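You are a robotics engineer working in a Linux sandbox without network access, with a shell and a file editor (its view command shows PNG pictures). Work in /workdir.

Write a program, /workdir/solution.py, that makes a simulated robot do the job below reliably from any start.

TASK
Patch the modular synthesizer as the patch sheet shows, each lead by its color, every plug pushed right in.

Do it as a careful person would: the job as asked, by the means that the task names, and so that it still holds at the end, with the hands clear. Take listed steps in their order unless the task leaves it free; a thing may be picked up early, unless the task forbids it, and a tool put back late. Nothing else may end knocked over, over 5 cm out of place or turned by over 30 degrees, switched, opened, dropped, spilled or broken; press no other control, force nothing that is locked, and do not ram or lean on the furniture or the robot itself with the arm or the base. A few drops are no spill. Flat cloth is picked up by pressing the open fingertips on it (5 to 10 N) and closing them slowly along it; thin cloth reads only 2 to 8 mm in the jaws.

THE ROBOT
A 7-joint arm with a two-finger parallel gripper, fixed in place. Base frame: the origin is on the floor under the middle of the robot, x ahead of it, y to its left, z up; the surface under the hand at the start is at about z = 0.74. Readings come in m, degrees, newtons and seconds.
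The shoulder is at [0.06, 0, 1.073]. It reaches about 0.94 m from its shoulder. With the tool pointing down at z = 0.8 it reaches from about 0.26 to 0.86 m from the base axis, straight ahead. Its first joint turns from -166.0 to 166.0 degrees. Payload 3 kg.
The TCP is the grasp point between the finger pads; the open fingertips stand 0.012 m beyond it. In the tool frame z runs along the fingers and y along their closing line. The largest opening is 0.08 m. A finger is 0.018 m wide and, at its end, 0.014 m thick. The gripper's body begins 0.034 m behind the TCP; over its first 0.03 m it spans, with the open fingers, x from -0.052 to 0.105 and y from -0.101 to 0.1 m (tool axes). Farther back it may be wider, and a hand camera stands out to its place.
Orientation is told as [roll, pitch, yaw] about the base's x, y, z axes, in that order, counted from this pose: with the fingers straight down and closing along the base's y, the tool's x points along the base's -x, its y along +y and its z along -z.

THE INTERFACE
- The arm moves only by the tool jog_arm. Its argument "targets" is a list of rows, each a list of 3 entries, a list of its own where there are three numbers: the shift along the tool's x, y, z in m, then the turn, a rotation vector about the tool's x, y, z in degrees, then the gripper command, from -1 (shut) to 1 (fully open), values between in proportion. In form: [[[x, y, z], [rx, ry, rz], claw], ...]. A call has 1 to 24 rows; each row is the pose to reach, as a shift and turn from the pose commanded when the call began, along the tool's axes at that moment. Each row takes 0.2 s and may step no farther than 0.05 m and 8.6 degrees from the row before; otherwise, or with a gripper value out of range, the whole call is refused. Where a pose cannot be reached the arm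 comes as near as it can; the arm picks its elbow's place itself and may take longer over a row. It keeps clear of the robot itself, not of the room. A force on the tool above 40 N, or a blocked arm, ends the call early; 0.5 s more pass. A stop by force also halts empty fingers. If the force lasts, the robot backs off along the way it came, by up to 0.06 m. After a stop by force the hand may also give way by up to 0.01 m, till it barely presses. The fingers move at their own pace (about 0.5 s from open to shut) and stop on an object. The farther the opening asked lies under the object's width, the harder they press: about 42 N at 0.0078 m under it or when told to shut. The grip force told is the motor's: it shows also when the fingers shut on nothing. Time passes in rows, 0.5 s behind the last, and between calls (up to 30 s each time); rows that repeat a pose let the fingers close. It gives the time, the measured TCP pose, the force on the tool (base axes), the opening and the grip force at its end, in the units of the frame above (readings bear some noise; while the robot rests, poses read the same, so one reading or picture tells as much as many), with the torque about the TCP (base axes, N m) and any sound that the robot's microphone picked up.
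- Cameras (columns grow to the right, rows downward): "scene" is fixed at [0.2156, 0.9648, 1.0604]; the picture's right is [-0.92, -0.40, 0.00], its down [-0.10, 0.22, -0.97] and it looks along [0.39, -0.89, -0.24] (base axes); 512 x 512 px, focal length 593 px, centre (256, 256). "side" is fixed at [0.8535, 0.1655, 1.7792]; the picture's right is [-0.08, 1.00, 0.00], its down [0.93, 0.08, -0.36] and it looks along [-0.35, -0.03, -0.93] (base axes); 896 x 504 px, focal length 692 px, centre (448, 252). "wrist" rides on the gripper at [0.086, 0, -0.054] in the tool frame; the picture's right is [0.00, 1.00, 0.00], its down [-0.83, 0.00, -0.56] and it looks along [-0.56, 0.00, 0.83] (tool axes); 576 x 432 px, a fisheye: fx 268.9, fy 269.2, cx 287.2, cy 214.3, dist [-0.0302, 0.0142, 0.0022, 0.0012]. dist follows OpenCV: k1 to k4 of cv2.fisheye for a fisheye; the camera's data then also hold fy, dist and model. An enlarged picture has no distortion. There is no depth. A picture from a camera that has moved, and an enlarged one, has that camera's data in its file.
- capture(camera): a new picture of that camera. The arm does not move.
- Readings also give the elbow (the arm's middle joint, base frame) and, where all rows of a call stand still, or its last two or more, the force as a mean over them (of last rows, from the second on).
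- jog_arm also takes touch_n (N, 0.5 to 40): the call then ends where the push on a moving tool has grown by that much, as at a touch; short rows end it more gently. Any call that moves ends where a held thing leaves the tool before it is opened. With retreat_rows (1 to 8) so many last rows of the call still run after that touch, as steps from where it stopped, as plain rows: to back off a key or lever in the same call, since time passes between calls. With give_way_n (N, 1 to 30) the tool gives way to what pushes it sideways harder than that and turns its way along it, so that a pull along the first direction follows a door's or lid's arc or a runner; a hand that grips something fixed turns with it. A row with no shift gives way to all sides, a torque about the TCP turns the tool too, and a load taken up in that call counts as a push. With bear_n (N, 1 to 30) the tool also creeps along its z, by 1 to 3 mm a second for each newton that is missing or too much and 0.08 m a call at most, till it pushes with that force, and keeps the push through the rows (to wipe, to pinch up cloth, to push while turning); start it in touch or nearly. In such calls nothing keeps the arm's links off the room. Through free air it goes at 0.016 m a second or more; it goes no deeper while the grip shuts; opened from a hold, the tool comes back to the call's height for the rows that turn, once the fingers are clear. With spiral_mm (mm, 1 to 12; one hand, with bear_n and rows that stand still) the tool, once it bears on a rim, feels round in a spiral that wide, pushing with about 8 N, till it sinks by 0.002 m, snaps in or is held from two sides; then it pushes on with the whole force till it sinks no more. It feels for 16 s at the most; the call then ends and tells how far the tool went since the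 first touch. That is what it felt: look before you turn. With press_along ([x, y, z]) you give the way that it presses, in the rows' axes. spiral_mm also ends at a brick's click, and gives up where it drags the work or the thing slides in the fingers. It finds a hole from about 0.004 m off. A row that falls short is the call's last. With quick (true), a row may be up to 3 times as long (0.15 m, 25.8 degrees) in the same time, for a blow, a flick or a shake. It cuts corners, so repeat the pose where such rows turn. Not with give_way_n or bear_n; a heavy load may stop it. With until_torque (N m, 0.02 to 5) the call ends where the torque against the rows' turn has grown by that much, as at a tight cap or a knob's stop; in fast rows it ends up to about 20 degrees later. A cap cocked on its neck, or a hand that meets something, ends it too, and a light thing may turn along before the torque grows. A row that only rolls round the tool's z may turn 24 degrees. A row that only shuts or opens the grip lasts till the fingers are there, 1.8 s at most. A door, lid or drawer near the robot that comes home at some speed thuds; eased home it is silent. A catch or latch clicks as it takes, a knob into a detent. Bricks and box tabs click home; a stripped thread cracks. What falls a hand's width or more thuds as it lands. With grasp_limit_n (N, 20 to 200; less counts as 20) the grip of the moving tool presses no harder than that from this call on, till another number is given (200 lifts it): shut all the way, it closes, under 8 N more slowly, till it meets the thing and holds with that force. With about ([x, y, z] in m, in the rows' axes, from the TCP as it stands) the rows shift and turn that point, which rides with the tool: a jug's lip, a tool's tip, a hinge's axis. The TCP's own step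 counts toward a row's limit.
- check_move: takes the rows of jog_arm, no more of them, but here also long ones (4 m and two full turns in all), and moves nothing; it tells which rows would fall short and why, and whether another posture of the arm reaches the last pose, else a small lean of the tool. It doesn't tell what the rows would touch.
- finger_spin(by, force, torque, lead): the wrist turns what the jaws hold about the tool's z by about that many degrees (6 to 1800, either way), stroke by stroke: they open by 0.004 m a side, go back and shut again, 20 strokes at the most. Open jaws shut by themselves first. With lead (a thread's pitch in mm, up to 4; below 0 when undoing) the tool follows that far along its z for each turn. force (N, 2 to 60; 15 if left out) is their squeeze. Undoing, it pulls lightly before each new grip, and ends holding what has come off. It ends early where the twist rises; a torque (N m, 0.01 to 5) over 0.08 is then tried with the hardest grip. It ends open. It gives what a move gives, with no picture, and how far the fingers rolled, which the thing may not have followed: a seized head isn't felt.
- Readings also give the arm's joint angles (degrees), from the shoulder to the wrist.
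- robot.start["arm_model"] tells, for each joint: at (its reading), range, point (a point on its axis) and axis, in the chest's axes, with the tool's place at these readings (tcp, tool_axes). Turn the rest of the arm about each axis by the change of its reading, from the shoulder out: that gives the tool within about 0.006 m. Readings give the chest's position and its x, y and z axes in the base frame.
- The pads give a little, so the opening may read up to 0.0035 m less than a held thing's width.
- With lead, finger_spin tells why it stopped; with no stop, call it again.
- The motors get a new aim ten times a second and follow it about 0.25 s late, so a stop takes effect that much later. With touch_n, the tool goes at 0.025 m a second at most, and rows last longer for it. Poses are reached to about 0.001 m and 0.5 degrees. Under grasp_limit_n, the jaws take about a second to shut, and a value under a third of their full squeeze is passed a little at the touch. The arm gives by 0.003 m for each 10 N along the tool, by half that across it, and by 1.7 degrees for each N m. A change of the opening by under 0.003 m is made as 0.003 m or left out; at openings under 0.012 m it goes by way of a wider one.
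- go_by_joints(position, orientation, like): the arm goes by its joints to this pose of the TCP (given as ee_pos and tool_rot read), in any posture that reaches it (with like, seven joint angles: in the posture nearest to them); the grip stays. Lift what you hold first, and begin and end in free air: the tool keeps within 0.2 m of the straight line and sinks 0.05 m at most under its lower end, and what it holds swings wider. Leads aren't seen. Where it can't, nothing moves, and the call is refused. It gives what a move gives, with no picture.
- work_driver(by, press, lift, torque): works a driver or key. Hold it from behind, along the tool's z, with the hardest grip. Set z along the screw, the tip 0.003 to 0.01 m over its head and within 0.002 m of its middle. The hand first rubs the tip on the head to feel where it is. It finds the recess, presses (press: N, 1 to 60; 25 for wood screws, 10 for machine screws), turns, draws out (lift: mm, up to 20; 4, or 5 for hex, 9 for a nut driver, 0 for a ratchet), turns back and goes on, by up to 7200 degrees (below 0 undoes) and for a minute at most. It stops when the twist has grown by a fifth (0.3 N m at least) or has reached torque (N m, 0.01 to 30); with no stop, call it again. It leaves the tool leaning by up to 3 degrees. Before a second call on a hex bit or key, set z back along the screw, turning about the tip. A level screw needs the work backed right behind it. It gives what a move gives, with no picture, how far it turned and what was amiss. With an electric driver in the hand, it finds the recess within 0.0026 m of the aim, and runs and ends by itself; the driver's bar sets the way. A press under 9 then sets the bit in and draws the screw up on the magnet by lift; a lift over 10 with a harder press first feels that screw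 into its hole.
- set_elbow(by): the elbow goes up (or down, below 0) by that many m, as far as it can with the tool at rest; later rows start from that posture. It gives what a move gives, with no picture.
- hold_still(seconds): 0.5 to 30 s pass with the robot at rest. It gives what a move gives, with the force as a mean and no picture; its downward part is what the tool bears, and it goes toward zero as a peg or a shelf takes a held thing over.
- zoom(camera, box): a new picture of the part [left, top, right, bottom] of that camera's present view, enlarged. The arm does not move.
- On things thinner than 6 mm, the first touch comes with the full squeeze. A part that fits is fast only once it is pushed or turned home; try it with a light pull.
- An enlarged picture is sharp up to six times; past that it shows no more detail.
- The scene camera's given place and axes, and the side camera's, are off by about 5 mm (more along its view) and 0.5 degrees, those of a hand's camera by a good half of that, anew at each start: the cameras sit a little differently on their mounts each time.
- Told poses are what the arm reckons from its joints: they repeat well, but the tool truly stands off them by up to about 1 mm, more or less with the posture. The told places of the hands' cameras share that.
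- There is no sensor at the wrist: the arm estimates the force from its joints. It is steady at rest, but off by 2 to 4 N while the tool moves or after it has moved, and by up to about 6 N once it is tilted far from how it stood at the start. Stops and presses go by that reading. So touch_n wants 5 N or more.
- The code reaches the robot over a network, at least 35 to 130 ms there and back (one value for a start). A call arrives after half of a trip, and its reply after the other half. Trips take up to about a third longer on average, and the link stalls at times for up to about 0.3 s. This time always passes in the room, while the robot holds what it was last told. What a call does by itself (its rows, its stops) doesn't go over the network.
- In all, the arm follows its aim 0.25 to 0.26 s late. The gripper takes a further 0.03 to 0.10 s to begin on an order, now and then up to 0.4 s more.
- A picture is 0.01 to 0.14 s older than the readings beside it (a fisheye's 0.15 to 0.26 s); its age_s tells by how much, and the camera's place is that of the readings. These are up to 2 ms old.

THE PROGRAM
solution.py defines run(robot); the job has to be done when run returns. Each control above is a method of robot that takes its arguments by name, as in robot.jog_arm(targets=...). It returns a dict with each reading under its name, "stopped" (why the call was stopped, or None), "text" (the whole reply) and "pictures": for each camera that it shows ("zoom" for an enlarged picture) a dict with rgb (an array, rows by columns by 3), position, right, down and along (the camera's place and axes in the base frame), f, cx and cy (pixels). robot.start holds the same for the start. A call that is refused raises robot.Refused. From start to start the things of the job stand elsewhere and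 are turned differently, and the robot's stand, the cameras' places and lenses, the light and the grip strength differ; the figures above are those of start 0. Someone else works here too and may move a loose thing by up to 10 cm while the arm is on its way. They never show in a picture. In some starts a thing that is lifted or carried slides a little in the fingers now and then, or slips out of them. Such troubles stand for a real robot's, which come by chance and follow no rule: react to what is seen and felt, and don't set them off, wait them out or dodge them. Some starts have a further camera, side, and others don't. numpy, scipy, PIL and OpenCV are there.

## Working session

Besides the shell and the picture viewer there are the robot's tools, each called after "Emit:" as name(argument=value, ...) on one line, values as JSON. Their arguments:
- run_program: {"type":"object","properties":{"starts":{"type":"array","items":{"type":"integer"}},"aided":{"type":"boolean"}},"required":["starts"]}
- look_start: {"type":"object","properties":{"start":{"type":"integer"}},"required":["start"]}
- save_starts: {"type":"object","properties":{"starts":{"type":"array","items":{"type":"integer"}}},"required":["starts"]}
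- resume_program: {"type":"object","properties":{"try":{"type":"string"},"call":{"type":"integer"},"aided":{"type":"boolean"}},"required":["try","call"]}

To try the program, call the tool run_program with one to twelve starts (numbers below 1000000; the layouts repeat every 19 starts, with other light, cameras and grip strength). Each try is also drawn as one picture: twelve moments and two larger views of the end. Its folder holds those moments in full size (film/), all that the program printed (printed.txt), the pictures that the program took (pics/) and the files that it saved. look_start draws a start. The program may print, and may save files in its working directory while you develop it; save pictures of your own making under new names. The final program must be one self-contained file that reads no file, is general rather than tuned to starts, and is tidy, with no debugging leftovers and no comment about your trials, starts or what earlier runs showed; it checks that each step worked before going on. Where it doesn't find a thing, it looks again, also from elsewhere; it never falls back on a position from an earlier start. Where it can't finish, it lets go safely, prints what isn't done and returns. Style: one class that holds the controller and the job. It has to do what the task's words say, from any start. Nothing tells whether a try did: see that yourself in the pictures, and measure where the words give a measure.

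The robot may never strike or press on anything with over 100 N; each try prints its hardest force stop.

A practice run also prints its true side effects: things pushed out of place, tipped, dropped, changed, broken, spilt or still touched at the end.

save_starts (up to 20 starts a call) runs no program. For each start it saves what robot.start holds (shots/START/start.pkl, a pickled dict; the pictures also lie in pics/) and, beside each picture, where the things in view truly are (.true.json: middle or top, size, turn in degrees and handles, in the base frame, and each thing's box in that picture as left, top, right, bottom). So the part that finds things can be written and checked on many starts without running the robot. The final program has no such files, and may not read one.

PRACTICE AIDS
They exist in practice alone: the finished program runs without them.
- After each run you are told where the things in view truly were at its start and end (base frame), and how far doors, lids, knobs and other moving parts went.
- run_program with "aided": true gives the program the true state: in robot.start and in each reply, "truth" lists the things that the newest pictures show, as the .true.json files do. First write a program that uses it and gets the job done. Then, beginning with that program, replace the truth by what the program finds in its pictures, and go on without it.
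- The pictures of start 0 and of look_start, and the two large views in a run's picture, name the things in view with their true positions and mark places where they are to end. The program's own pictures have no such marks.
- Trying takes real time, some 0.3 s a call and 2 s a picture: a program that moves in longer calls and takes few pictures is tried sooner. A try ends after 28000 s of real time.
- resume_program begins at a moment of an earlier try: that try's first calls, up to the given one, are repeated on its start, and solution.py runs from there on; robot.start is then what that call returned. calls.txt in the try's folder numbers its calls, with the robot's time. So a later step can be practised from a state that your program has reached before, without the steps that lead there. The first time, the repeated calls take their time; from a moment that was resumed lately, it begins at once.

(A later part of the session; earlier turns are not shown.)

```bash
cd /workdir; cat src/p7_job.py src/p9_tail.py src/dev.py src/x0.py
```

```text
    # ------------------------------------------------------------------ the job

    def pull_out(self, colour, plugs, pinch, outward, hidden):
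        """Pulls a lead some way out from under the case, as straight as the arm allows."""
        side = np.sign(self.to_panel(pinch)[1])
        plugs = sorted(plugs, key=lambda plug: np.linalg.norm(self.tail(plug) - pinch)
                       + 0.5 * side * self.to_panel(self.tail(plug))[1])
        for share, turn, rise, plug in itertools.product((1, 0.6), (0, 0.35, -0.35, 0.7, -0.7), (0.25, 0.5), plugs):
            length = np.linalg.norm(self.tail(plug) - pinch) + share * min(max(hidden, 0.03) + 0.02, 0.11)
            way = Rotation.from_rotvec(-side * turn * self.UP).apply(outward) * np.cos(rise) + self.UP * np.sin(rise)
            pull = pinch + length * way - self.tail(plug)
            goals = [self.grasp_pose(plug, lean) for lean in (0.0, 0.7)]
            if any(self.plan([(position + pull, axes)])[1] > 0.22 for position, axes in goals):
                other = plugs[0] if plug is plugs[-1] else plugs[-1]
                spots = self.parking_spots(colour, self.middle(plug) + pull * (1, 1, 0), self.middle(other))
                if self.shift(colour, plug, self.ready(spots[:2]), pull):
                    return
        raise self.Trouble("no way was found to pull it from under the case")

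    def free_lead(self, colour, plugs, entries, hidden):
        """One step toward freeing a lead that runs under the case.

        Where a foot or a cheek holds the lead, the case is pushed off it. Otherwise the lead is pulled,
        and a corner that comes along with it is lifted back.
        """
        pinch = entries.mean(0)
        inward = self.unit((pinch - np.mean([self.middle(plug) for plug in plugs], axis=0)) * (1, 1, 0))
        u, v, _ = self.to_panel(pinch)
        side = np.sign(v)
        foot = self.from_panel(self.FRONT_FOOT[0], self.FRONT_FOOT[1] * side) - pinch
        in_loop = not self.pulls[colour] and abs(np.cross(inward, foot)[2]) < 0.025 and foot @ inward < hidden / 2
        depth = self.CASE_HALF[1] - min(side * self.to_panel(np.r_[entries, entries + inward * hidden / 2])[:, 1])
        self.case_home = self.case if self.case_home is None else self.case_home
        pushed_off = side * self.to_panel(self.case_home[:3])[1] > 0.02
        self.pulls[colour] += 1
        if in_loop or (self.snags.pop(colour, 0) or pushed_off) and depth < 0.07:
            self.move_case(side, np.clip(depth + 0.006, 0.025, 0.08))
        elif self.way_home() and not pushed_off:
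            self.move_case(*self.way_home())
        else:
            outward = -inward if u < -0.06 else self.unit(np.array([-0.4, side, 0])) @ self.panel_axes()
            self.pull_out(colour, plugs, pinch, outward, hidden)

    def restore_case(self, colour, plugs):
        """Drags a freed lead off the case's own place or, once it is off, puts the case back there."""
        points, masks = self.trace_lead(colour)
        back_home = self.case_home[:3] - self.case[:3]
        aside = back_home @ self.panel_axes()[1]
        if abs(aside) > 0.02 and (self.case_distance(points[masks[colour]] - back_home) < 0.005).any():
            side = np.sign(aside)
            outer = max(side * self.to_panel(self.middle(plug))[1] for plug in plugs)
            spots = self.parking_spots(colour, self.from_panel(-0.19, side * (outer - 0.33), -self.CASE_HEIGHT))
            plug = min(plugs, key=lambda plug: np.linalg.norm(self.middle(plug) - spots[0]))
            if np.linalg.norm(self.middle(plug) - spots[0]) > 0.08 and self.shift(colour, plug, self.ready(spots)):
                return
        self.put_case_back()

    def begin_lead(self, colour, jacks, troubles):
        """One step toward a lead's first plug: frees the lead, lays a plug ready or pushes it in."""
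        plugs, crowding = self.find_plugs(colour, 2)
        caught = self.pulls[colour] < 8 + 4 * self.snags[colour] and self.caught_at(colour)
        if caught:
            return self.free_lead(colour, plugs, *caught)
        if self.way_home():
            return self.restore_case(colour, plugs)
        choices = sorted(zip(plugs, plugs[::-1], crowding), reverse=troubles % 2 == 1, key=lambda choice: (
            choice[2] - min(self.case_distance(self.middle(choice[0])), 0.12)))
        jacks = sorted(jacks, key=lambda name: self.JACKS[name][1])
        for plug, other, crowded in choices:
            left = np.cross(plug[1], self.middle(other) - self.middle(plug))[2] >= 0
            jack = jacks[0 if left else 1]
            way = crowded < 0.04 and self.plan_insertion(plug, jack, side=1 if left else -1)
            if way:
                return self.insert(colour, plug, jack, way)
        for plug, other, _ in choices:
            spots = self.ready(self.parking_spots(colour, self.middle(plug), self.middle(other), self.middle(plug)))
            if self.shift(colour, plug, (spot for spot in spots if self.plan_insertion(spot, jacks[0]))):
                return None
        return self.stir(colour)

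    def finish_lead(self, colour, jacks):
        """One step toward a lead's second plug: lays it ready or pushes it in."""
        jack, first = sorted(jacks, key=lambda name: name in self.seated)
        (plug,), (crowded,) = self.find_plugs(colour, 1)
        way = crowded < 0.04 and self.plan_insertion(plug, jack, first)
        if way:
            return self.insert(colour, plug, jack, way)
        self.shifts[colour] += 1
        near = self.from_panel(-0.145, self.JACKS[first][1], -self.CASE_HEIGHT)
        leaning = self.ready(self.parking_spots(colour, near, gap=0.06)[:3], self.LEANING)
        flat = self.ready(self.parking_spots(colour, near, self.middle(plug), gap=0.11))
        spots = flat + leaning if self.shifts[colour] % 3 == 0 else leaning + flat
        spots.sort(key=lambda spot: not self.plan_insertion(spot, jack, first))
        if not (self.shift(colour, plug, spots[:4], high=True) or self.shift(colour, plug, flat)):
            self.stir(colour)
        return None

    def stir(self, colour):
        """Takes a lead by its cable and lifts it back over the table's edge, away from the case, or aside."""
        place = self.last_seen.setdefault(colour, self.from_panel(-0.14, 0, -self.CASE_HEIGHT))
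        self.look_at(place, 0.32, self.case[3], 0.4)
        self.overview = self.capture()
        jack = next((jack for jack, held in self.seated.items() if held == colour), None)
        piece = (jack or not self.caught_at(colour)) and self.cable_piece(colour)
        at_edge = piece and self.from_edge(self.middle(piece)) < 0.03
        back, moves = self.panel_axes()[0], []
        if at_edge:
            spots = self.parking_spots(colour, self.middle(piece) + 0.1 * back, gap=0.06)[:2]
            moves = [(piece, [self.lying(spot, self.case[3] + turn) for spot in spots for turn in (1.4, -1.4)])]
        elif jack:
            hole = self.from_panel(*self.JACKS[jack])
            for piece in self.cable_in_air(colour, jack):
                slack = 0.3 - 1.3 * np.linalg.norm(self.middle(piece) - place)
                goal = hole - np.clip(min(slack, self.from_edge(hole) - 0.06), 0.11, 0.17) * back
                axis = self.unit(self.unit(piece[1] * (1, 1, 0)) + back)
                moves.append((piece, [(goal - self.HOLD * axis, axis)]))
        elif piece:
            middle = self.middle(piece)
            spots = self.parking_spots(colour, middle + 0.1 * self.unit(middle - place), middle, place)
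            moves = [(piece, self.ready(spots))]
        if not any(self.shift(colour, piece, spots, high=at_edge, by_cable=True) for piece, spots in moves):
            raise self.Trouble("no way was found to take its cable")

    def recover(self):
        """Takes a held plug back to where it was picked up, and lifts the hand clear."""
        if self.trail and self.state["opening"] > 0.001:
            try:
                for pose, joints in self.trail[:0:-1]:
                    self.glide(pose, joints)
                self.lay_down(self.trail[0][0])
            except self.Trouble:
                self.jog(self.trail[0][0][0] + 0.01 * self.UP, step=0.01, touch_n=10)
        self.trail = []
        self.set_opening(max(self.opening, self.GAP))
        self.jog(np.r_[self.pose[0][:2], max(self.pose[0][2], self.TABLE_Z + 0.14)])

    def attempt(self, colour, step, *arguments):
        """Runs a step and clears up after it if it goes wrong; tells whether it worked."""
        try:
            step(*arguments)
            return True
        except (self.Trouble, self.robot.Refused) as trouble:
            print(f"{colour} lead: {trouble}" if colour else trouble)
            self.snags[colour] += isinstance(trouble, self.Snag)
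            self.recover()
            return False

    def advance(self, colour, jacks, troubles):
        """The next step for a lead."""
        self.check_case()
        if any(jack in self.seated for jack in jacks):
            self.finish_lead(colour, jacks)
        else:
            self.begin_lead(colour, jacks, troubles)

    def patch_lead(self, colour, jacks):
        """Works on a lead until both its plugs are in, or too much has gone wrong."""
        troubles = 0
        for _ in range(16):
            if troubles == 4 or all(jack in self.seated for jack in jacks):
                return
            if not self.attempt(colour, self.advance, colour, jacks, troubles):
                troubles += 1
                if troubles % 2 == 0:
                    self.attempt(colour, self.stir, colour)

    def patch_row(self, patch):
        """Patches some leads and looks all plugs over, again and again while something is amiss."""
        for _ in range(3):
            for colour, jacks in patch.items():
                self.patch_lead(colour, jacks)
                if self.case_home is not None:
                    self.attempt(colour, self.put_case_back)
            self.sure.clear()
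            self.attempt(None, self.check_case)
            for jack, colour in list(self.seated.items()):
                self.attempt(colour, self.make_sure, jack)
            if all(jack in self.seated for jacks in patch.values() for jack in jacks):
                return

    def survey(self):
        """Finds the synthesizer, reads the sheet and notes where the leads lie."""
        self.find_case()
        self.calibrate()
        patch = self.read_sheet()
        for v in (0.33, -0.33):
            place = self.from_panel(-0.07, v, -self.CASE_HEIGHT)
            self.look_at(place, 0.36, self.case[3], 0.3)
            picture = self.capture()
            for colour in patch:
                spots = [spot for spot in self.plug_spots(picture, colour, place) if self.to_panel(spot)[0] < 0.08]
                if len(spots) >= 2:
                    self.last_seen[colour] = np.median(spots, axis=0)
        return patch

    def run(self):
        """The job: the back row of jacks first, since plugs in the front row would be in the hand's way."""
        for _ in range(3):
            try:
                patch = self.survey()
                break
            except (self.Trouble, self.robot.Refused) as trouble:
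                print(trouble)
        else:
            print("Not done: no lead is patched.")
            return
        order = sorted(patch, key=lambda colour: abs(self.to_panel(self.last_seen.get(colour, self.case[:3]))[1]))
        rows = {colour: min(self.JACKS[jack][0] for jack in patch[colour]) for colour in order}
        for row in sorted(set(rows.values()), reverse=True):
            self.patch_row({colour: patch[colour] for colour in order if rows[colour] == row})
        self.attempt(None, self.check_case)
        missing = [f"{colour} plug in {jack}" for colour in patch for jack in patch[colour] if jack not in self.sure]
        print("Not done: " + ", ".join(missing) if missing else "All leads are patched.")


def run(robot):
    Patcher(robot).run()


# ======================= dev harness =======================
import time, pickle, traceback, json
LOG = open('log.txt', 'w')
def log(*a):
    print(*a, file=LOG); LOG.flush()
def r4(x, n=4): return np.round(np.asarray(x, float), n).tolist()
class Proxy:
    def __init__(s, robot):
        s._r = robot; s.start = robot.start; s.Refused = robot.Refused; s.n = 0; s.truth = None; s.t = 0
    def __getattr__(s, name):
        f = getattr(s._r, name)
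        def g(**kw):
            s.n += 1
            try: o = f(**kw)
            except s.Refused as e:
                log(f'   [{s.n}] {name} REFUSED {e} {str(kw)[:0] + str([r4(v, 2) for v in kw.values()]) if name[0] == "g" else ""}'); s.n -= 1; raise
            if 'truth' in o: s.truth = o['truth']
            s.t = o.get('t', s.t)
            if name in ('jog_arm', 'go_by_joints'):
                heard = [l for l in o['text'].split('\n') if l.startswith('heard')]
                log(f"   [{s.n}] {name[:3]} t{o['t']} p{o['ee_pos']} r{o['tool_rot']} F{o['wrist_force']} op{o['opening']} q{np.round(o['joint angles']).astype(int).tolist()}", (o['stopped'] or '')[:60], *heard)
            elif name in ('capture', 'zoom'):
                log(f'   [{s.n}] {name}')
            return o
        return g
def trace(name, show=lambda s, a, r: ''):
    f = getattr(Patcher, name)
    def g(s, *a, **k):
        t = time.process_time()
        try: r = f(s, *a, **k)
        except Patcher.Trouble as e:
            log(f'{name} TROUBLE {e}'); raise
        log(f'{name} {show(s, a, r)} ' + (f'cpu{time.process_time()-t:.0f}' if time.process_time()-t > 3 else ''))
        return r
    setattr(Patcher, name, g)
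trace('fit_panel', lambda s, a, r: (r, [len(f) for _, f in a[0]], r4(s.case), r4(s.errors * 1000, 1)))
def pl(s, plug):
    a = plug[1] @ s.panel_axes().T
    return f"{np.round(s.to_panel(s.middle(plug)) * 1000).astype(int).tolist()} hd{np.degrees(np.arctan2(a[1], a[0])):.0f} tl{np.degrees(np.arcsin(a[2])):.0f}"
def true_err(s, colour, plug):
    T = [t for t in (s.robot.truth or []) if t['name'] == colour + ' patch plug']
    if not T: return ''
    c = plug[0] + 0.0115 * plug[1]; t = min(T, key=lambda t: np.linalg.norm(t['centre'] - c))
    return f"err{r4((np.array(t['centre']) - c) @ s.panel_axes().T * 1000, 1)} T{90 - t.get('tilt', 0)}"
trace('find_plugs', lambda s, a, r: (a[0], [pl(s, p) + f' cr{c:.2f} ' + true_err(s, a[0], p) for p, c in zip(r[0], r[1])]))
trace('caught_at', lambda s, a, r: r and (r4(s.to_panel(r[0].mean(0)), 3), r4(np.sort(s.to_panel(r[0])[:, 1])[[0, -1]], 3), round(r[1], 3)))
def att(s, R): return np.round(Rotation.from_matrix(s.panel_axes() @ R @ s.TOOL_DOWN).as_euler('xyz', degrees=True)).astype(int).tolist()
trace('take', lambda s, a, r: (a[0], att(s, a[2][1]), pl(s, r), true_err(s, a[0] or '', r)))
trace('plan_insertion', lambda s, a, r: (pl(s, a[0]), a[1], r is not None))
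trace('plan_shift', lambda s, a, r: (pl(s, a[0]), '->', pl(s, a[1]), a[3] and 'high' or a[2] is not None and r4(a[2] @ s.panel_axes().T, 2), r is not None))
trace('feel_for', lambda s, a, r: (r, att(s, s.pose[1])))
trace('push', lambda s, a, r: r)
_attempt = Patcher.attempt
class Enough(BaseException): pass
LIMIT = 8
def attempt(s, *a):
    ok = _attempt(s, *a)
    s.bad = getattr(s, 'bad', 0) + (not ok)
    if s.bad >= LIMIT: raise Enough()
    return ok
Patcher.attempt = attempt
trace('move_case', lambda s, a, r: r4(a))
trace('reach_down', lambda s, a, r: (r, round(float(s.opening), 3))); trace('put_aside'); trace('stir'); trace('press_home'); trace('put_case_back'); trace('unfold', lambda s, a, r: r)
trace('cable_in_air', lambda s, a, r: [pl(s, p) for p in r])
trace('cable_piece', lambda s, a, r: r and pl(s, r))
trace('sight_hole', lambda s, a, r: (a[0], r is not None and r4((s.to_panel(r) - np.r_[s.JACKS[a[0]], 0]) * 1000, 1)))
def tip_err(s, a, r):
    T = [t for t in (s.robot.truth or []) if t['name'] == a[0] + ' patch plug']
    if not T or r is None: return r is not None
    t = min(T, key=lambda t: np.linalg.norm(t['centre'] - s.pose[0]))
    return r4((np.array(t['centre']) - 0.0255 * s.UP - s.pose[0] - s.pose[1] @ r) @ s.panel_axes().T * 1000, 1), 'T', t.get('tilt')
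trace('sight_tip', tip_err)
trace('stands_in', lambda s, a, r: (a[1:], r and round(float(r) * 1000, 2)))
trace('fit_either_way', lambda s, a, r: (len(a[0]), pl(s, r[0]), round(r[1], 2), true_err(s, a[1], r[0])))
trace('read_sheet', lambda s, a, r: len(r))
trace('find_case', lambda s, a, r: r4(s.case))
for name in ('begin_lead', 'finish_lead'): trace(name, lambda s, a, r: '=' * 10)
def run(robot):
    s = Patcher(Proxy(robot))
    try: s.run()
    except Enough: log('GAVE UP')
    finally: log('END', s.robot.t, 'cpu', time.process_time())
```

Emit:
run_program(starts=[19,38,51,27,30,31,33,35,36,37])

```text
start 19: the program ran to its end; ended at 1322 s after 917 calls; force stops 4, the hardest at 42 N; side effects: none; picture: runs/034_start19/film.png
truly, at the start (base frame, m): yellow patch lead middle [0.513, 0.003, 0.743]; yellow patch plug middle [0.415, -0.041, 0.746], turned -56.0 degrees; yellow patch plug middle [0.436, -0.072, 0.746], turned -56.0 degrees; green patch lead middle [0.605, 0.535, 0.743]; green patch plug middle [0.498, 0.52, 0.746], turned -72.0 degrees; green patch plug middle [0.51, 0.484, 0.746], turned -72.0 degrees; red patch lead middle [0.657, -0.258, 0.743]; red patch plug middle [0.563, -0.205, 0.746], turned -109.0 degrees; red patch plug middle [0.55, -0.24, 0.746], turned -109.0 degrees; blue patch lead middle [0.521, 0.394, 0.743]; blue patch plug middle [0.415, 0.375, 0.746], turned -70.0 degrees; blue patch plug middle [0.428, 0.34, 0.746], turned -70.0 degrees; purple patch lead middle [0.529, -0.263, 0.743]; purple patch plug middle [0.42, -0.254, 0.746], turned -60.0 degrees; purple patch plug middle [0.439, -0.287, 0.746], turned -60.0 degrees; modular synthesizer middle [0.587, 0.159, 0.77], turned -85.0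 degrees
truly, at the end (base frame, m): yellow patch lead middle [0.61, 0.335, 0.85]; yellow patch plug middle [0.578, 0.255, 0.798], turned -43.0 degrees; yellow patch plug middle [0.573, 0.331, 0.798], turned -74.0 degrees; green patch lead middle [0.596, 0.229, 0.853]; green patch plug middle [0.535, 0.29, 0.798], turned 166.0 degrees; green patch plug middle [0.543, 0.177, 0.798], turned -85.0 degrees; red patch lead middle [0.644, 0.168, 0.845]; red patch plug middle [0.58, 0.217, 0.798], turned -86.0 degrees; red patch plug middle [0.588, 0.103, 0.798], turned -26.0 degrees; blue patch lead middle [0.645, 0.069, 0.816]; blue patch plug middle [0.59, 0.065, 0.798], turned -30.0 degrees; blue patch plug middle [0.593, 0.027, 0.798], turned 62.0 degrees; purple patch lead middle [0.593, 0.065, 0.854]; purple patch plug middle [0.545, 0.139, 0.798], turned -78.0 degrees; purple patch plug middle [0.553, 0.025, 0.798], turned -73.0 degrees; modular synthesizer middle [0.584, 0.16, 0.77], turned -86.0 degrees
blue lead: its plug was not in AMPLIFIER IN
All leads are patched.

start 38: the program ran to its end; ended at 1395 s after 994 calls; force stops 0; side effects: none; picture: runs/034_start38/film.png
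truly, at the start (base frame, m): yellow patch lead middle [0.513, 0.003, 0.743]; yellow patch plug middle [0.415, -0.041, 0.746], turned -56.0 degrees; yellow patch plug middle [0.436, -0.072, 0.746], turned -56.0 degrees; green patch lead middle [0.605, 0.535, 0.743]; green patch plug middle [0.498, 0.52, 0.746], turned -72.0 degrees; green patch plug middle [0.51, 0.484, 0.746], turned -72.0 degrees; red patch lead middle [0.657, -0.258, 0.743]; red patch plug middle [0.563, -0.205, 0.746], turned -109.0 degrees; red patch plug middle [0.55, -0.24, 0.746], turned -109.0 degrees; blue patch lead middle [0.521, 0.394, 0.743]; blue patch plug middle [0.415, 0.375, 0.746], turned -70.0 degrees; blue patch plug middle [0.428, 0.34, 0.746], turned -70.0 degrees; purple patch lead middle [0.529, -0.263, 0.743]; purple patch plug middle [0.42, -0.254, 0.746], turned -60.0 degrees; purple patch plug middle [0.439, -0.287, 0.746], turned -60.0 degrees
truly, at the end (base frame, m): yellow patch lead middle [0.604, 0.337, 0.859]; yellow patch plug middle [0.577, 0.255, 0.798], turned -62.0 degrees; yellow patch plug middle [0.573, 0.331, 0.798], turned -78.0 degrees; green patch lead middle [0.595, 0.227, 0.854]; green patch plug middle [0.535, 0.29, 0.799], turned 164.0 degrees; green patch plug middle [0.543, 0.177, 0.798], turned -86.0 degrees; red patch lead middle [0.644, 0.17, 0.839]; red patch plug middle [0.58, 0.217, 0.798], turned -85.0 degrees; red patch plug middle [0.587, 0.103, 0.798], turned -16.0 degrees; blue patch lead middle [0.653, 0.043, 0.837]; blue patch plug middle [0.592, 0.027, 0.798], turned -102.0 degrees; blue patch plug middle [0.59, 0.065, 0.798], turned -80.0 degrees; purple patch lead middle [0.609, 0.075, 0.846]; purple patch plug middle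 [0.545, 0.139, 0.798], turned -135.0 degrees; purple patch plug middle [0.552, 0.025, 0.8], turned -58.0 degrees; modular synthesizer middle [0.584, 0.16, 0.77], turned -86.0 degrees
purple lead: the lead did not come along
purple lead: the plug did not find its jack
purple lead: the fingers did not get it
All leads are patched.

start 51: the program ran to its end; ended at 1304 s after 968 calls; force stops 0; side effects: none; picture: runs/034_start51/film.png
truly, at the start (base frame, m): yellow patch lead middle [0.405, 0.303, 0.743]; yellow patch plug middle [0.345, 0.213, 0.746], turned -24.0 degrees; yellow patch plug middle [0.379, 0.198, 0.746], turned -24.0 degrees; green patch lead middle [0.057, 0.693, 0.743]; green patch plug middle [-0.032, 0.631, 0.746], turned -45.0 degrees; green patch plug middle [-0.005, 0.604, 0.746], turned -45.0 degrees; red patch lead middle [0.475, 0.189, 0.743]; red patch plug middle [0.408, 0.104, 0.746], turned -28.0 degrees; red patch plug middle [0.441, 0.086, 0.746], turned -28.0 degrees; blue patch lead middle [0.071, 0.548, 0.743]; blue patch plug middle [-0.01, 0.476, 0.746], turned -38.0 degrees; blue patch plug middle [0.02, 0.452, 0.746], turned -38.0 degrees; purple patch lead middle [0.677, 0.155, 0.743]; purple patch plug middle [0.571, 0.135, 0.746], turned -69.0 degrees; purple patch plug middle [0.584, 0.099, 0.746], turned -69.0 degrees; modular synthesizer middle [0.341, 0.43, 0.77], turned -39.0 degrees
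truly, at the end (base frame, m): yellow patch lead middle [0.217, 0.567, 0.858]; yellow patch plug middle [0.258, 0.496, 0.798], turned 78.0 degrees; yellow patch plug middle [0.199, 0.545, 0.798], turned 17.0 degrees; green patch lead middle [0.264, 0.502, 0.84]; green patch plug middle [0.203, 0.49, 0.798], turned -40.0 degrees; green patch plug middle [0.291, 0.418, 0.798], turned 85.0 degrees; red patch lead middle [0.373, 0.478, 0.839]; red patch plug middle [0.287, 0.472, 0.798], turned -132.0 degrees; red patch plug middle [0.375, 0.4, 0.798], turned -44.0 degrees; blue patch lead middle [0.444, 0.418, 0.826]; blue patch plug middle [0.405, 0.376, 0.798], turned -37.0 degrees; blue patch plug middle [0.434, 0.352, 0.798], turned 105.0 degrees; purple patch lead middle [0.399, 0.407, 0.851]; purple patch plug middle [0.321, 0.393, 0.798], turned -39.0 degrees; purple patch plug middle [0.409, 0.321, 0.798], turned 38.0 degrees; modular synthesizer middle [0.331, 0.436, 0.77], turned -39.0 degrees
yellow lead: the lead did not come along
yellow lead: there was no clear way for the arm
yellow lead: no way was found to take its cable
All leads are patched.

start 27: the program ran to its end; ended at 1018 s after 739 calls; force stops 0; side effects: none; picture: runs/034_start27/film.png
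truly, at the start (base frame, m): yellow patch lead middle [0.455, 0.323, 0.743]; yellow patch plug middle [0.386, 0.241, 0.746], turned -30.0 degrees; yellow patch plug middle [0.418, 0.222, 0.746], turned -30.0 degrees; green patch lead middle [0.021, 0.753, 0.743]; green patch plug middle [-0.034, 0.66, 0.746], turned -21.0 degrees; green patch plug middle [0.002, 0.646, 0.746], turned -21.0 degrees; red patch lead middle [0.542, 0.142, 0.743]; red patch plug middle [0.445, 0.095, 0.746], turned -54.0 degrees; red patch plug middle [0.467, 0.064, 0.746], turned -54.0 degrees; blue patch lead middle [0.091, 0.626, 0.743]; blue patch plug middle [0.042, 0.529, 0.746], turned -17.0 degrees; blue patch plug middle [0.079, 0.518, 0.746], turned -17.0 degrees; purple patch lead middle [0.723, 0.143, 0.743]; purple patch plug middle [0.617, 0.123, 0.746], turned -69.0 degrees; purple patch plug middle [0.63, 0.088, 0.746], turned -69.0 degrees; modular synthesizer middle [0.376, 0.479, 0.77], turned -42.0 degrees
truly, at the end (base frame, m): yellow patch lead middle [0.321, 0.638, 0.853]; yellow patch plug middle [0.25, 0.619, 0.798], turned -40.0 degrees; yellow patch plug middle [0.307, 0.568, 0.799], turned 7.0 degrees; green patch lead middle [0.333, 0.567, 0.858]; green patch plug middle [0.252, 0.564, 0.798], turned -123.0 degrees; green patch plug middle [0.336, 0.487, 0.798], turned -17.0 degrees; red patch lead middle [0.413, 0.551, 0.839]; red patch plug middle [0.335, 0.542, 0.799], turned -42.0 degrees; red patch plug middle [0.419, 0.465, 0.798], turned 29.0 degrees; blue patch lead middle [0.491, 0.479, 0.826]; blue patch plug middle [0.447, 0.439, 0.799], turned -41.0 degrees; blue patch plug middle [0.475, 0.414, 0.797], turned 55.0 degrees; purple patch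 lead middle [0.442, 0.471, 0.848]; purple patch plug middle [0.364, 0.461, 0.798], turned -42.0 degrees; purple patch plug middle [0.448, 0.384, 0.798], turned 28.0 degrees; modular synthesizer middle [0.377, 0.503, 0.77], turned -42.0 degrees
All leads are patched.

start 30: the program ran to its end; ended at 1107 s after 797 calls; force stops 0; side effects: none; picture: runs/034_start30/film.png
truly, at the start (base frame, m): yellow patch lead middle [0.674, 0.4, 0.743]; yellow patch plug middle [0.61, 0.313, 0.746], turned -27.0 degrees; yellow patch plug middle [0.644, 0.296, 0.746], turned -27.0 degrees; green patch lead middle [0.282, 0.741, 0.743]; green patch plug middle [0.174, 0.741, 0.746], turned -80.0 degrees; green patch plug middle [0.181, 0.703, 0.746], turned -80.0 degrees; red patch lead middle [0.664, 0.225, 0.743]; red patch plug middle [0.556, 0.215, 0.746], turned -75.0 degrees; red patch plug middle [0.566, 0.179, 0.746], turned -75.0 degrees; blue patch lead middle [0.325, 0.633, 0.743]; blue patch plug middle [0.229, 0.582, 0.746], turned -52.0 degrees; blue patch plug middle [0.253, 0.552, 0.746], turned -52.0 degrees; purple patch lead middle [0.71, 0.133, 0.743]; purple patch plug middle [0.602, 0.128, 0.746], turned -77.0 degrees; purple patch plug middle [0.61, 0.091, 0.746], turned -77.0 degrees
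truly, at the end (base frame, m): yellow patch lead middle [0.463, 0.679, 0.828]; yellow patch plug middle [0.388, 0.68, 0.798], turned -147.0 degrees; yellow patch plug middle [0.435, 0.621, 0.798], turned -53.0 degrees; green patch lead middle [0.466, 0.607, 0.854]; green patch plug middle [0.38, 0.625, 0.798], turned -158.0 degrees; green patch plug middle [0.451, 0.536, 0.798], turned -51.0 degrees; red patch lead middle [0.527, 0.587, 0.825]; red patch plug middle [0.459, 0.591, 0.798], turned -52.0 degrees; red patch plug middle [0.529, 0.501, 0.798], turned 83.0 degrees; blue patch lead middle [0.614, 0.485, 0.828]; blue patch plug middle [0.553, 0.472, 0.798], turned -50.0 degrees; blue patch plug middle [0.577, 0.442, 0.798], turned 94.0 degrees; purple patch lead middle [0.551, 0.504, 0.858]; purple patch plug middle [0.474, 0.506, 0.798], turned -52.0 degrees; purple patch plug middle [0.545, 0.417, 0.798], turned -3.0 degrees; modular synthesizer middle [0.494, 0.546, 0.77], turned -52.0 degrees
All leads are patched.

start 31: the program ran to its end; ended at 1106 s after 830 calls; force stops 0; side effects: none; picture: runs/034_start31/film.png
truly, at the start (base frame, m): yellow patch lead middle [0.692, 0.234, 0.743]; yellow patch plug middle [0.59, 0.2, 0.746], turned -62.0 degrees; yellow patch plug middle [0.607, 0.167, 0.746], turned -62.0 degrees; green patch lead middle [0.159, 0.773, 0.743]; green patch plug middle [0.109, 0.678, 0.746], turned -18.0 degrees; green patch plug middle [0.145, 0.666, 0.746], turned -18.0 degrees; red patch lead middle [0.768, 0.196, 0.743]; red patch plug middle [0.669, 0.151, 0.746], turned -55.0 degrees; red patch plug middle [0.692, 0.12, 0.746], turned -56.0 degrees; blue patch lead middle [0.251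, 0.508, 0.743]; blue patch plug middle [0.183, 0.424, 0.746], turned -29.0 degrees; blue patch plug middle [0.216, 0.405, 0.746], turned -29.0 degrees; purple patch lead middle [0.687, 0.102, 0.743]; purple patch plug middle [0.604, 0.033, 0.746], turned -40.0 degrees; purple patch plug middle [0.633, 0.008, 0.746], turned -40.0 degrees; modular synthesizer middle [0.418, 0.422, 0.77], turned -52.0 degrees
truly, at the end (base frame, m): yellow patch lead middle [0.398, 0.569, 0.838]; yellow patch plug middle [0.324, 0.564, 0.798], turned -141.0 degrees; yellow patch plug middle [0.371, 0.504, 0.798], turned -53.0 degrees; green patch lead middle [0.402, 0.491, 0.853]; green patch plug middle [0.316, 0.509, 0.798], turned -151.0 degrees; green patch plug middle [0.387, 0.42, 0.798], turned -51.0 degrees; red patch lead middle [0.479, 0.466, 0.839]; red patch plug middle [0.394, 0.474, 0.798], turned -107.0 degrees; red patch plug middle [0.465, 0.385, 0.798], turned -41.0 degrees; blue patch lead middle [0.534, 0.394, 0.844]; blue patch plug middle [0.489, 0.355, 0.798], turned -70.0 degrees; blue patch plug middle [0.512, 0.325, 0.798], turned -55.0 degrees; purple patch lead middle [0.482, 0.38, 0.847]; purple patch plug middle [0.41, 0.39, 0.798], turned -130.0 degrees; purple patch plug middle [0.481, 0.3, 0.798], turned -52.0 degrees; modular synthesizer middle [0.43, 0.43, 0.77], turned -52.0 degrees
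All leads are patched.

start 33: the program ran to its end; ended at 1467 s after 988 calls; force stops 1, the hardest at 42 N; side effects: none; picture: runs/034_start33/film.png
truly, at the start (base frame, m): yellow patch lead middle [0.586, 0.302, 0.743]; yellow patch plug middle [0.483, 0.269, 0.746], turned -63.0 degrees; yellow patch plug middle [0.501, 0.236, 0.746], turned -63.0 degrees; green patch lead middle [-0.011, 0.712, 0.743]; green patch plug middle [-0.084, 0.633, 0.746], turned -33.0 degrees; green patch plug middle [-0.052, 0.612, 0.746], turned -33.0 degrees; red patch lead middle [0.405, 0.208, 0.743]; red patch plug middle [0.33, 0.13, 0.746], turned -34.0 degrees; red patch plug middle [0.361, 0.109, 0.746], turned -34.0 degrees; blue patch lead middle [0.069, 0.523, 0.743]; blue patch plug middle [0.06, 0.469, 0.746], turned -68.0 degrees; blue patch plug middle [0.074, 0.434, 0.746], turned -68.0 degrees; purple patch lead middle [0.573, 0.113, 0.743]; purple patch plug middle [0.47, 0.08, 0.746], turned -62.0 degrees; purple patch plug middle [0.488, 0.046, 0.746], turned -62.0 degrees; modular synthesizer middle [0.274, 0.422, 0.77], turned -45.0 degrees
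truly, at the end (base frame, m): yellow patch lead middle [0.226, 0.558, 0.85]; yellow patch plug middle [0.154, 0.543, 0.798], turned -103.0 degrees; yellow patch plug middle [0.207, 0.489, 0.798], turned -36.0 degrees; green patch lead middle [0.237, 0.482, 0.859]; green patch plug middle [0.152, 0.488, 0.798], turned -135.0 degrees; green patch plug middle [0.233, 0.407, 0.798], turned -34.0 degrees; red patch lead middle [0.317, 0.461, 0.86]; red patch plug middle [0.234, 0.462, 0.798], turned -87.0 degrees; red patch plug middle [0.315, 0.381, 0.798], turned -42.0 degrees; blue patch lead middle [0.304, 0.362, 0.802]; blue patch plug middle [0.341, 0.354, 0.798], turned -42.0 degrees; blue patch plug middle [0.368, 0.328, 0.798], turned 26.0 degrees; purple patch lead middle [0.337, 0.371, 0.823]; purple patch plug middle [0.26, 0.38, 0.798], turned -42.0 degrees; purple patch plug middle [0.34, 0.299, 0.798], turned 9.0 degrees; modular synthesizer middle [0.274, 0.422, 0.77], turned -45.0 degrees
All leads are patched.

start 35: the program ran to its end; ended at 1602 s after 1192 calls; force stops 0; side effects: none; picture: runs/034_start35/film.png
truly, at the start (base frame, m): yellow patch lead middle [0.642, 0.22, 0.743]; yellow patch plug middle [0.553, 0.159, 0.746], turned -46.0 degrees; yellow patch plug middle [0.579, 0.132, 0.746], turned -46.0 degrees; green patch lead middle [0.161, 0.628, 0.744]; green patch plug middle [0.068, 0.571, 0.746], turned -47.0 degrees; green patch plug middle [0.096, 0.543, 0.746], turned -49.0 degrees; red patch lead middle [0.564, 0.111, 0.743]; red patch plug middle [0.47, 0.067, 0.746], turned -17.0 degrees; red patch plug middle [0.507, 0.056, 0.746], turned -17.0 degrees; blue patch lead middle [0.154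, 0.567, 0.743]; blue patch plug middle [0.108, 0.469, 0.746], turned -16.0 degrees; blue patch plug middle [0.144, 0.459, 0.746], turned -15.0 degrees; purple patch lead middle [0.723, 0.054, 0.743]; purple patch plug middle [0.625, 0.008, 0.746], turned -55.0 degrees; purple patch plug middle [0.647, -0.023, 0.746], turned -55.0 degrees; modular synthesizer middle [0.403, 0.361, 0.77], turned -65.0 degrees
truly, at the end (base frame, m): yellow patch lead middle [0.395, 0.504, 0.833]; yellow patch plug middle [0.362, 0.447, 0.798], turned -46.0 degrees; yellow patch plug middle [0.33, 0.515, 0.798], turned 15.0 degrees; green patch lead middle [0.388, 0.426, 0.849]; green patch plug middle [0.31, 0.464, 0.798], turned 170.0 degrees; green patch plug middle [0.358, 0.361, 0.798], turned -65.0 degrees; red patch lead middle [0.386, 0.335, 0.819]; red patch plug middle [0.378, 0.412, 0.798], turned 124.0 degrees; red patch plug middle [0.427, 0.309, 0.798], turned -63.0 degrees; blue patch lead middle [0.506, 0.288, 0.852]; blue patch plug middle [0.443, 0.275, 0.798], turned -61.0 degrees; blue patch plug middle [0.459, 0.24, 0.798], turned -26.0 degrees; purple patch lead middle [0.453, 0.3, 0.851]; purple patch plug middle [0.374, 0.326, 0.798], turned -112.0 degrees; purple patch plug middle [0.423, 0.223, 0.798], turned -76.0 degrees; modular synthesizer middle [0.403, 0.361, 0.77], turned -65.0 degrees
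red lead: there was no clear way for the arm
red lead: there was no clear way for the arm
purple lead: the plug did not find its jack
All leads are patched.

start 36: the program ran to its end; ended at 1578 s after 1194 calls; force stops 0; side effects: none; picture: runs/034_start36/film.png
truly, at the start (base frame, m): yellow patch lead middle [0.631, 0.44, 0.743]; yellow patch plug middle [0.584, 0.343, 0.746], turned -16.0 degrees; yellow patch plug middle [0.62, 0.332, 0.746], turned -16.0 degrees; green patch lead middle [0.225, 0.797, 0.743]; green patch plug middle [0.117, 0.802, 0.746], turned -83.0 degrees; green patch plug middle [0.122, 0.764, 0.746], turned -83.0 degrees; red patch lead middle [0.609, 0.293, 0.743]; red patch plug middle [0.518, 0.231, 0.746], turned -28.0 degrees; red patch plug middle [0.551, 0.213, 0.746], turned -28.0 degrees; blue patch lead middle [0.251, 0.624, 0.743]; blue patch plug middle [0.165, 0.559, 0.746], turned -43.0 degrees; blue patch plug middle [0.193, 0.533, 0.746], turned -43.0 degrees; purple patch lead middle [0.787, 0.319, 0.743]; purple patch plug middle [0.699, 0.256, 0.746], turned -44.0 degrees; purple patch plug middle [0.727, 0.229, 0.746], turned -44.0 degrees
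truly, at the end (base frame, m): yellow patch lead middle [0.37, 0.695, 0.862]; yellow patch plug middle [0.311, 0.676, 0.799], turned -85.0 degrees; yellow patch plug middle [0.369, 0.628, 0.798], turned -42.0 degrees; green patch lead middle [0.39, 0.625, 0.859]; green patch plug middle [0.403, 0.549, 0.798], turned -13.0 degrees; green patch plug middle [0.315, 0.621, 0.798], turned 36.0 degrees; red patch lead middle [0.482, 0.597, 0.838]; red patch plug middle [0.399, 0.604, 0.798], turned -112.0 degrees; red patch plug middle [0.487, 0.532, 0.798], turned -37.0 degrees; blue patch lead middle [0.563, 0.552, 0.853]; blue patch plug middle [0.516, 0.507, 0.798], turned -47.0 degrees; blue patch plug middle [0.545, 0.483, 0.799], turned -42.0 degrees; purple patch lead middle [0.494, 0.539, 0.836]; purple patch plug middle [0.432, 0.525, 0.798], turned -39.0 degrees; purple patch plug middle [0.52, 0.452, 0.798], turned 47.0 degrees; modular synthesizer middle [0.443, 0.568, 0.77], turned -39.0 degrees
yellow lead: the lead did not come along
All leads are patched.

start 37: the program ran to its end; ended at 993 s after 709 calls; force stops 0; side effects: none; picture: runs/034_start37/film.png
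truly, at the start (base frame, m): yellow patch lead middle [0.593, 0.306, 0.743]; yellow patch plug middle [0.509, 0.237, 0.746], turned -41.0 degrees; yellow patch plug middle [0.538, 0.212, 0.746], turned -41.0 degrees; green patch lead middle [0.091, 0.771, 0.743]; green patch plug middle [0.018, 0.692, 0.746], turned -33.0 degrees; green patch plug middle [0.05, 0.671, 0.746], turned -33.0 degrees; red patch lead middle [0.571, 0.203, 0.743]; red patch plug middle [0.477, 0.147, 0.746], turned -47.0 degrees; red patch plug middle [0.503, 0.12, 0.746], turned -47.0 degrees; blue patch lead middle [0.095, 0.59, 0.743]; blue patch plug middle [-0.002, 0.543, 0.746], turned -54.0 degrees; blue patch plug middle [0.02, 0.512, 0.746], turned -54.0 degrees; purple patch lead middle [0.665, 0.223, 0.743]; purple patch plug middle [0.579, 0.159, 0.746], turned -44.0 degrees; purple patch plug middle [0.606, 0.132, 0.746], turned -44.0 degrees; modular synthesizer middle [0.346, 0.45, 0.77], turned -32.0 degrees
truly, at the end (base frame, m): yellow patch lead middle [0.263, 0.575, 0.844]; yellow patch plug middle [0.201, 0.54, 0.798], turned -29.0 degrees; yellow patch plug middle [0.266, 0.5, 0.798], turned 29.0 degrees; green patch lead middle [0.284, 0.509, 0.856]; green patch plug middle [0.212, 0.486, 0.798], turned -32.0 degrees; green patch plug middle [0.309, 0.426, 0.798], turned 57.0 degrees; red patch lead middle [0.364, 0.504, 0.828]; red patch plug middle [0.298, 0.48, 0.798], turned -19.0 degrees; red patch plug middle [0.395, 0.42, 0.799], turned 68.0 degrees; blue patch lead middle [0.47, 0.442, 0.825]; blue patch plug middle [0.427, 0.4, 0.798], turned -31.0 degrees; blue patch plug middle [0.459, 0.38, 0.798], turned 104.0 degrees; purple patch lead middle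 [0.406, 0.431, 0.849]; purple patch plug middle [0.341, 0.406, 0.798], turned -31.0 degrees; purple patch plug middle [0.438, 0.346, 0.798], turned 55.0 degrees; modular synthesizer middle [0.346, 0.45, 0.77], turned -32.0 degrees
All leads are patched.
```

```bash
cd /workdir; ls runs/034_start38; cat lg.sh; ./lg.sh 034_start38 | tail -75
```

```text
calls.txt
film
film.png
log.txt
pics
printed.txt
solution.py
#!/bin/bash
# lg.sh run_start  -> short log
grep -v '^   \[' runs/$1/log.txt | grep -v '^fit_panel\|^plan_ins\|^fit_either\|^caught_at None\|^read_sheet\|_lead ==\|^plan_shift.*False) \|^sight_hole.*\])\|^reach_down (True, 0.023)\|^feel_for (True\|^push True\|^stands_in.* -\?[01]\.' | tr -d "'(),"  | sed 's/ err\[[^]]*\] T[-0-9]*//g' | cut -c1-${2:-150}
find_case [0.5832 0.1623 0.787 0.0835] 
find_plugs yellow [[-165 -216 -41] hd30 tl1 cr0.00  [-184 -183 -41] hd30 tl1 cr0.00 ] 
caught_at [-0.076 -0.14 -0.041] [-0.17 -0.112] 0.129 
plan_shift [-184 -183 -41] hd30 tl1 -> [-224 -254 -41] hd0 tl0 [-0.08 -0.07 0.05] True 
take yellow [0 21 -150] [-184 -183 -41] hd29 tl0  
find_plugs yellow [[-163 -216 -41] hd30 tl1 cr0.00  [-234 -271 -41] hd2 tl1 cr0.00 ] 
caught_at [-0.076 -0.162 -0.041] [-0.171 -0.152] 0.078 
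plan_shift [-163 -216 -41] hd30 tl1 -> [-214 -213 -41] hd-0 tl0 [-0.08 -0.05 0.04] True 
take yellow [0 -1 30] [-163 -216 -41] hd30 tl0  
find_plugs yellow [[-208 -217 -41] hd0 tl0 cr0.00  [-229 -332 -41] hd46 tl1 cr0.00 ] 
take yellow [0 44 0] [-208 -217 -41] hd0 tl0  
sight_tip True 
find_plugs yellow [[-85 120 -25] hd-3 tl45 cr0.00 ] 
take yellow [0 -8 -3] [-85 120 -24] hd-3 tl46  
sight_tip True 
put_case_back  
find_plugs blue [[-142 213 -41] hd4 tl0 cr0.56 ] 
plan_shift [-142 213 -41] hd4 tl0 -> [-178 276 -41] hd0 tl0 False True 
reach_down False 0.014 
take blue [0 0 4] [-142 213 -41] hd5 tl0  
find_plugs blue [[-174 218 -41] hd51 tl-0 cr0.00  [-207 275 -41] hd1 tl3 cr0.00 ] 
take blue [0 42 1] [-206 275 -41] hd1 tl0  
sight_tip True 
find_plugs blue [[-128 -104 -33] hd32 tl27 cr0.00 ] 
take blue [0 11 32] [-128 -104 -32] hd32 tl28  
sight_tip True 
find_plugs red [[-39 -364 -41] hd-23 tl0 cr0.00  [-54 -399 -42] hd-23 tl0 cr0.11 ] 
take red [0 38 -23] [-39 -365 -41] hd-23 tl0  
sight_tip True 
find_plugs red [[-130 3 -31] hd7 tl30 cr0.00 ] 
take red [0 15 7] [-130 3 -30] hd7 tl30  
sight_tip True 
find_plugs green [[-46 330 -41] hd14 tl1 cr0.00  [-55 367 -41] hd14 tl0 cr0.00 ] 
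plan_shift [-46 330 -41] hd14 tl1 -> [-108 337 -41] hd0 tl0 False True 
take green [0 -1 14] [-46 330 -41] hd14 tl0  
find_plugs green [[-107 336 -41] hd-10 tl0 cr0.00  [-86 381 -41] hd-16 tl0 cr0.00 ] 
take green [0 37 -10] [-107 336 -41] hd-10 tl0  
sight_tip True 
find_plugs green [[-147 99 -35] hd-16 tl21 cr0.00 ] 
take green [0 17 -16] [-147 98 -35] hd-16 tl21  
sight_tip True 
find_plugs purple [[-168 -434 -41] hd26 tl1 cr0.00  [-185 -400 -41] hd26 tl0 cr0.00 ] 
take purple [0 44 26] [-168 -434 -41] hd26 tl0  
sight_tip True 
find_plugs purple [[-138 -87 -31] hd3 tl30 cr0.00 ] 
take purple [0 15 3] [-138 -87 -31] hd3 tl30  
finish_lead TROUBLE the lead did not come along
find_plugs purple [[-145 -88 -28] hd17 tl36 cr0.00 ] 
take purple [0 9 17] [-145 -88 -28] hd17 tl36  
sight_tip False 
put_aside  
finish_lead TROUBLE the plug did not find its jack
cable_piece None 
cable_in_air [[-112 -18 -19] hd-11 tl18 [-105 -21 -11] hd-8 tl8 [-100 -20 -20] hd-12 tl13 [-92 -24 -7] hd-16 tl22 [-86 -23 -17] hd-14 tl11 [-79 -29 0]
plan_shift [-112 -18 -19] hd-11 tl18 -> [-202 -133 0] hd-5 tl0 False True 
take None [0 -18 -11] [-112 -18 -19] hd-11 tl18  
stir  
find_plugs purple [[-134 -172 -28] hd-180 tl66 cr0.73 ] 
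plan_shift [-134 -172 -28] hd-180 tl66 -> [-145 -135 -31] hd0 tl27 high True 
take TROUBLE the fingers did not get it
finish_lead TROUBLE the fingers did not get it
find_plugs purple [[-132 -183 -36] hd102 tl15 cr0.00 ] cpu3
plan_shift [-132 -183 -36] hd102 tl15 -> [-145 -135 -31] hd0 tl27 high True 
take purple [-24 22 86] [-133 -182 -36] hd103 tl16  
find_plugs purple [[-107 20 -24] hd17 tl47 cr0.00 ] 
take purple [0 -2 17] [-106 20 -23] hd17 tl47  
sight_tip True 
stands_in purple AMPLIFIER LEVEL 2.03 
END 1395.0 cpu 56.12296008
```

```bash
cd /workdir; grep -n 'sight_tip\|feel_for\|^push\|stands_in\|press_home' runs/034_start38/log.txt | tail -22; L=$(grep -n '^sight_tip' runs/034_start38/log.txt | tail -1 | cut -d: -f1); sed -n "$((L-4)),$((L+24))p" runs/034_start38/log.txt | cut -c1-200
```

```text
629:feel_for (True, [0, -53, 0]) 
632:push True 
674:sight_tip True 
678:feel_for (True, [0, -53, 0]) 
681:push True 
734:sight_tip True 
738:feel_for (True, [0, -45, 11]) 
742:push True 
822:sight_tip False 
1004:sight_tip True 
1008:feel_for (True, [0, -46, 0]) 
1011:push True 
1023:stands_in (('yellow', 'SEQUENCER PITCH'), 0.56) 
1026:stands_in (('yellow', 'OSCILLATOR PITCH'), 0.16) 
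1032:stands_in (('blue', 'FILTER OUT'), 0.64) 
1035:stands_in (('blue', 'AMPLIFIER IN'), -0.2) 
1040:stands_in (('red', 'OSCILLATOR RAMP'), 0.31) 
1045:stands_in (('red', 'FILTER IN'), 0.01) 
1048:stands_in (('green', 'ENVELOPE GATE'), -0.11) 
1052:stands_in (('green', 'SEQUENCER GATE'), 1.21) 
1056:stands_in (('purple', 'AMPLIFIER LEVEL'), 2.03) 
1059:stands_in (('purple', 'ENVELOPE OUT'), -0.26) 
   [933] go_ t1318.5 p[0.534, 0.1379, 0.8544] r[0.0, -45.2, 3.8] F[4.2, -0.7, 0.6] op0.0107 q[-73, 65, 76, 149, -141, 56, 98] 
   [935] zoom
sight_hole ('ENVELOPE OUT', [-0.1, 0.4, -0.2]) 
   [936] zoom
sight_tip True 
   [937] jog t1321.6 p[0.5345, 0.1385, 0.8236] r[0.0, -45.2, 3.8] F[3.3, 0.7, 0.9] op0.0107 q[-70, 67, 71, 148, -146, 57, 100] 
   [938] jog t1322.8 p[0.5347, 0.1387, 0.8226] r[0.0, -45.2, 3.8] F[2.5, 0.4, 0.3] op0.0107 q[-70, 67, 71, 148, -146, 57, 100] 
   [939] jog t1326.0 p[0.5354, 0.1378, 0.8133] r[0.1, -45.5, 3.7] F[6.5, 3.2, 2.6] op0.0107 q[-69, 67, 69, 147, -148, 57, 101] 
feel_for (True, [0, -46, 0]) 
   [940] jog t1329.7 p[0.5351, 0.138, 0.8055] r[-0.1, -45.8, 3.9] F[5.6, -0.7, 19.6] op0.0107 q[-68, 68, 68, 146, -150, 57, 102]  heard: snap
   [941] jog t1330.9 p[0.5352, 0.138, 0.8055] r[-0.1, -45.6, 3.9] F[5.3, 0.6, 7.5] op0.0107 q[-68, 68, 68, 146, -149, 57, 102] 
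push True 
   [942] jog t1332.8 p[0.5352, 0.1381, 0.8056] r[-0.1, -45.6, 3.9] F[2.5, 0.5, 1.5] op0.0227 q[-68, 68, 68, 146, -149, 57, 102] 
   [943] jog t1334.2 p[0.5059, 0.135, 0.8308] r[-0.1, -45.6, 3.9] F[2.5, -0.1, -0.6] op0.0227 q[-73, 65, 73, 153, -147, 58, 102] 
   [944] jog t1335.4 p[0.503, 0.1366, 0.9179] r[-0.1, -45.3, 3.9] F[3.6, -0.9, 0.2] op0.0227 q[-83, 61, 90, 157, -130, 56, 95] 
finish_lead ========== 
   [945] jog t1337.0 p[0.5031, 0.1367, 0.9176] r[-0.1, -45.4, 3.9] F[4.4, -0.3, 0.6] op0.0795 q[-83, 61, 90, 157, -131, 56, 95] 
   [946] go_ t1338.3 p[0.5031, 0.1363, 1.0001] r[-0.1, -45.3, 3.9] F[3.9, -0.3, 0.5] op0.0795 q[-92, 59, 106, 157, -114, 54, 86] 
   [947] go_ t1340.5 p[0.4874, 0.1031, 0.8961] r[-13.8, 0.8, 7.8] F[3.0, -0.1, -0.6] op0.0795 q[-70, 29, 86, 143, -55, 55, 49] 
   [948] go_ t1342.6 p[0.5317, 0.1566, 0.9926] r[0.1, 8.7, 3.8] F[2.0, 1.4, -2.0] op0.0795 q[-49, 3, 67, 128, -1, 60, 15] 
   [950] capture
   [951] go_ t1346.1 p[0.4934, 0.3003, 0.9056] r[0.1, -23.0, 20.9] F[5.6, 1.2, -0.2] op0.0795 q[-12, 12, 41, 141, -57, 12, 60] 
   [953] zoom
stands_in (('yellow', 'SEQUENCER PITCH'), 0.56) 
   [954] go_ t1348.8 p[0.498, 0.2242, 0.9058] r[0.2, -22.7, 20.9] F[5.2, 0.5, -0.3] op0.0795 q[-23, 6, 43, 149, -46, 5, 43] 
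   [956] zoom
stands_in (('yellow', 'OSCILLATOR PITCH'), 0.16) 
   [957] go_ t1351.5 p[0.499, 0.2235, 0.9196] r[0.1, -22.6, 20.9] F[3.0, -0.4, -0.5] op0.0795 q[-30, 3, 52, 151, -30, 5, 30] 
   [958] go_ t1353.3 p[0.5276, 0.1245, 0.926] r[-0.8, -20.4, 20.9] F[3.4, 0.3, 0.5] op0.0795 q[-36, -2, 53, 153, 13, 8, -16] 
```

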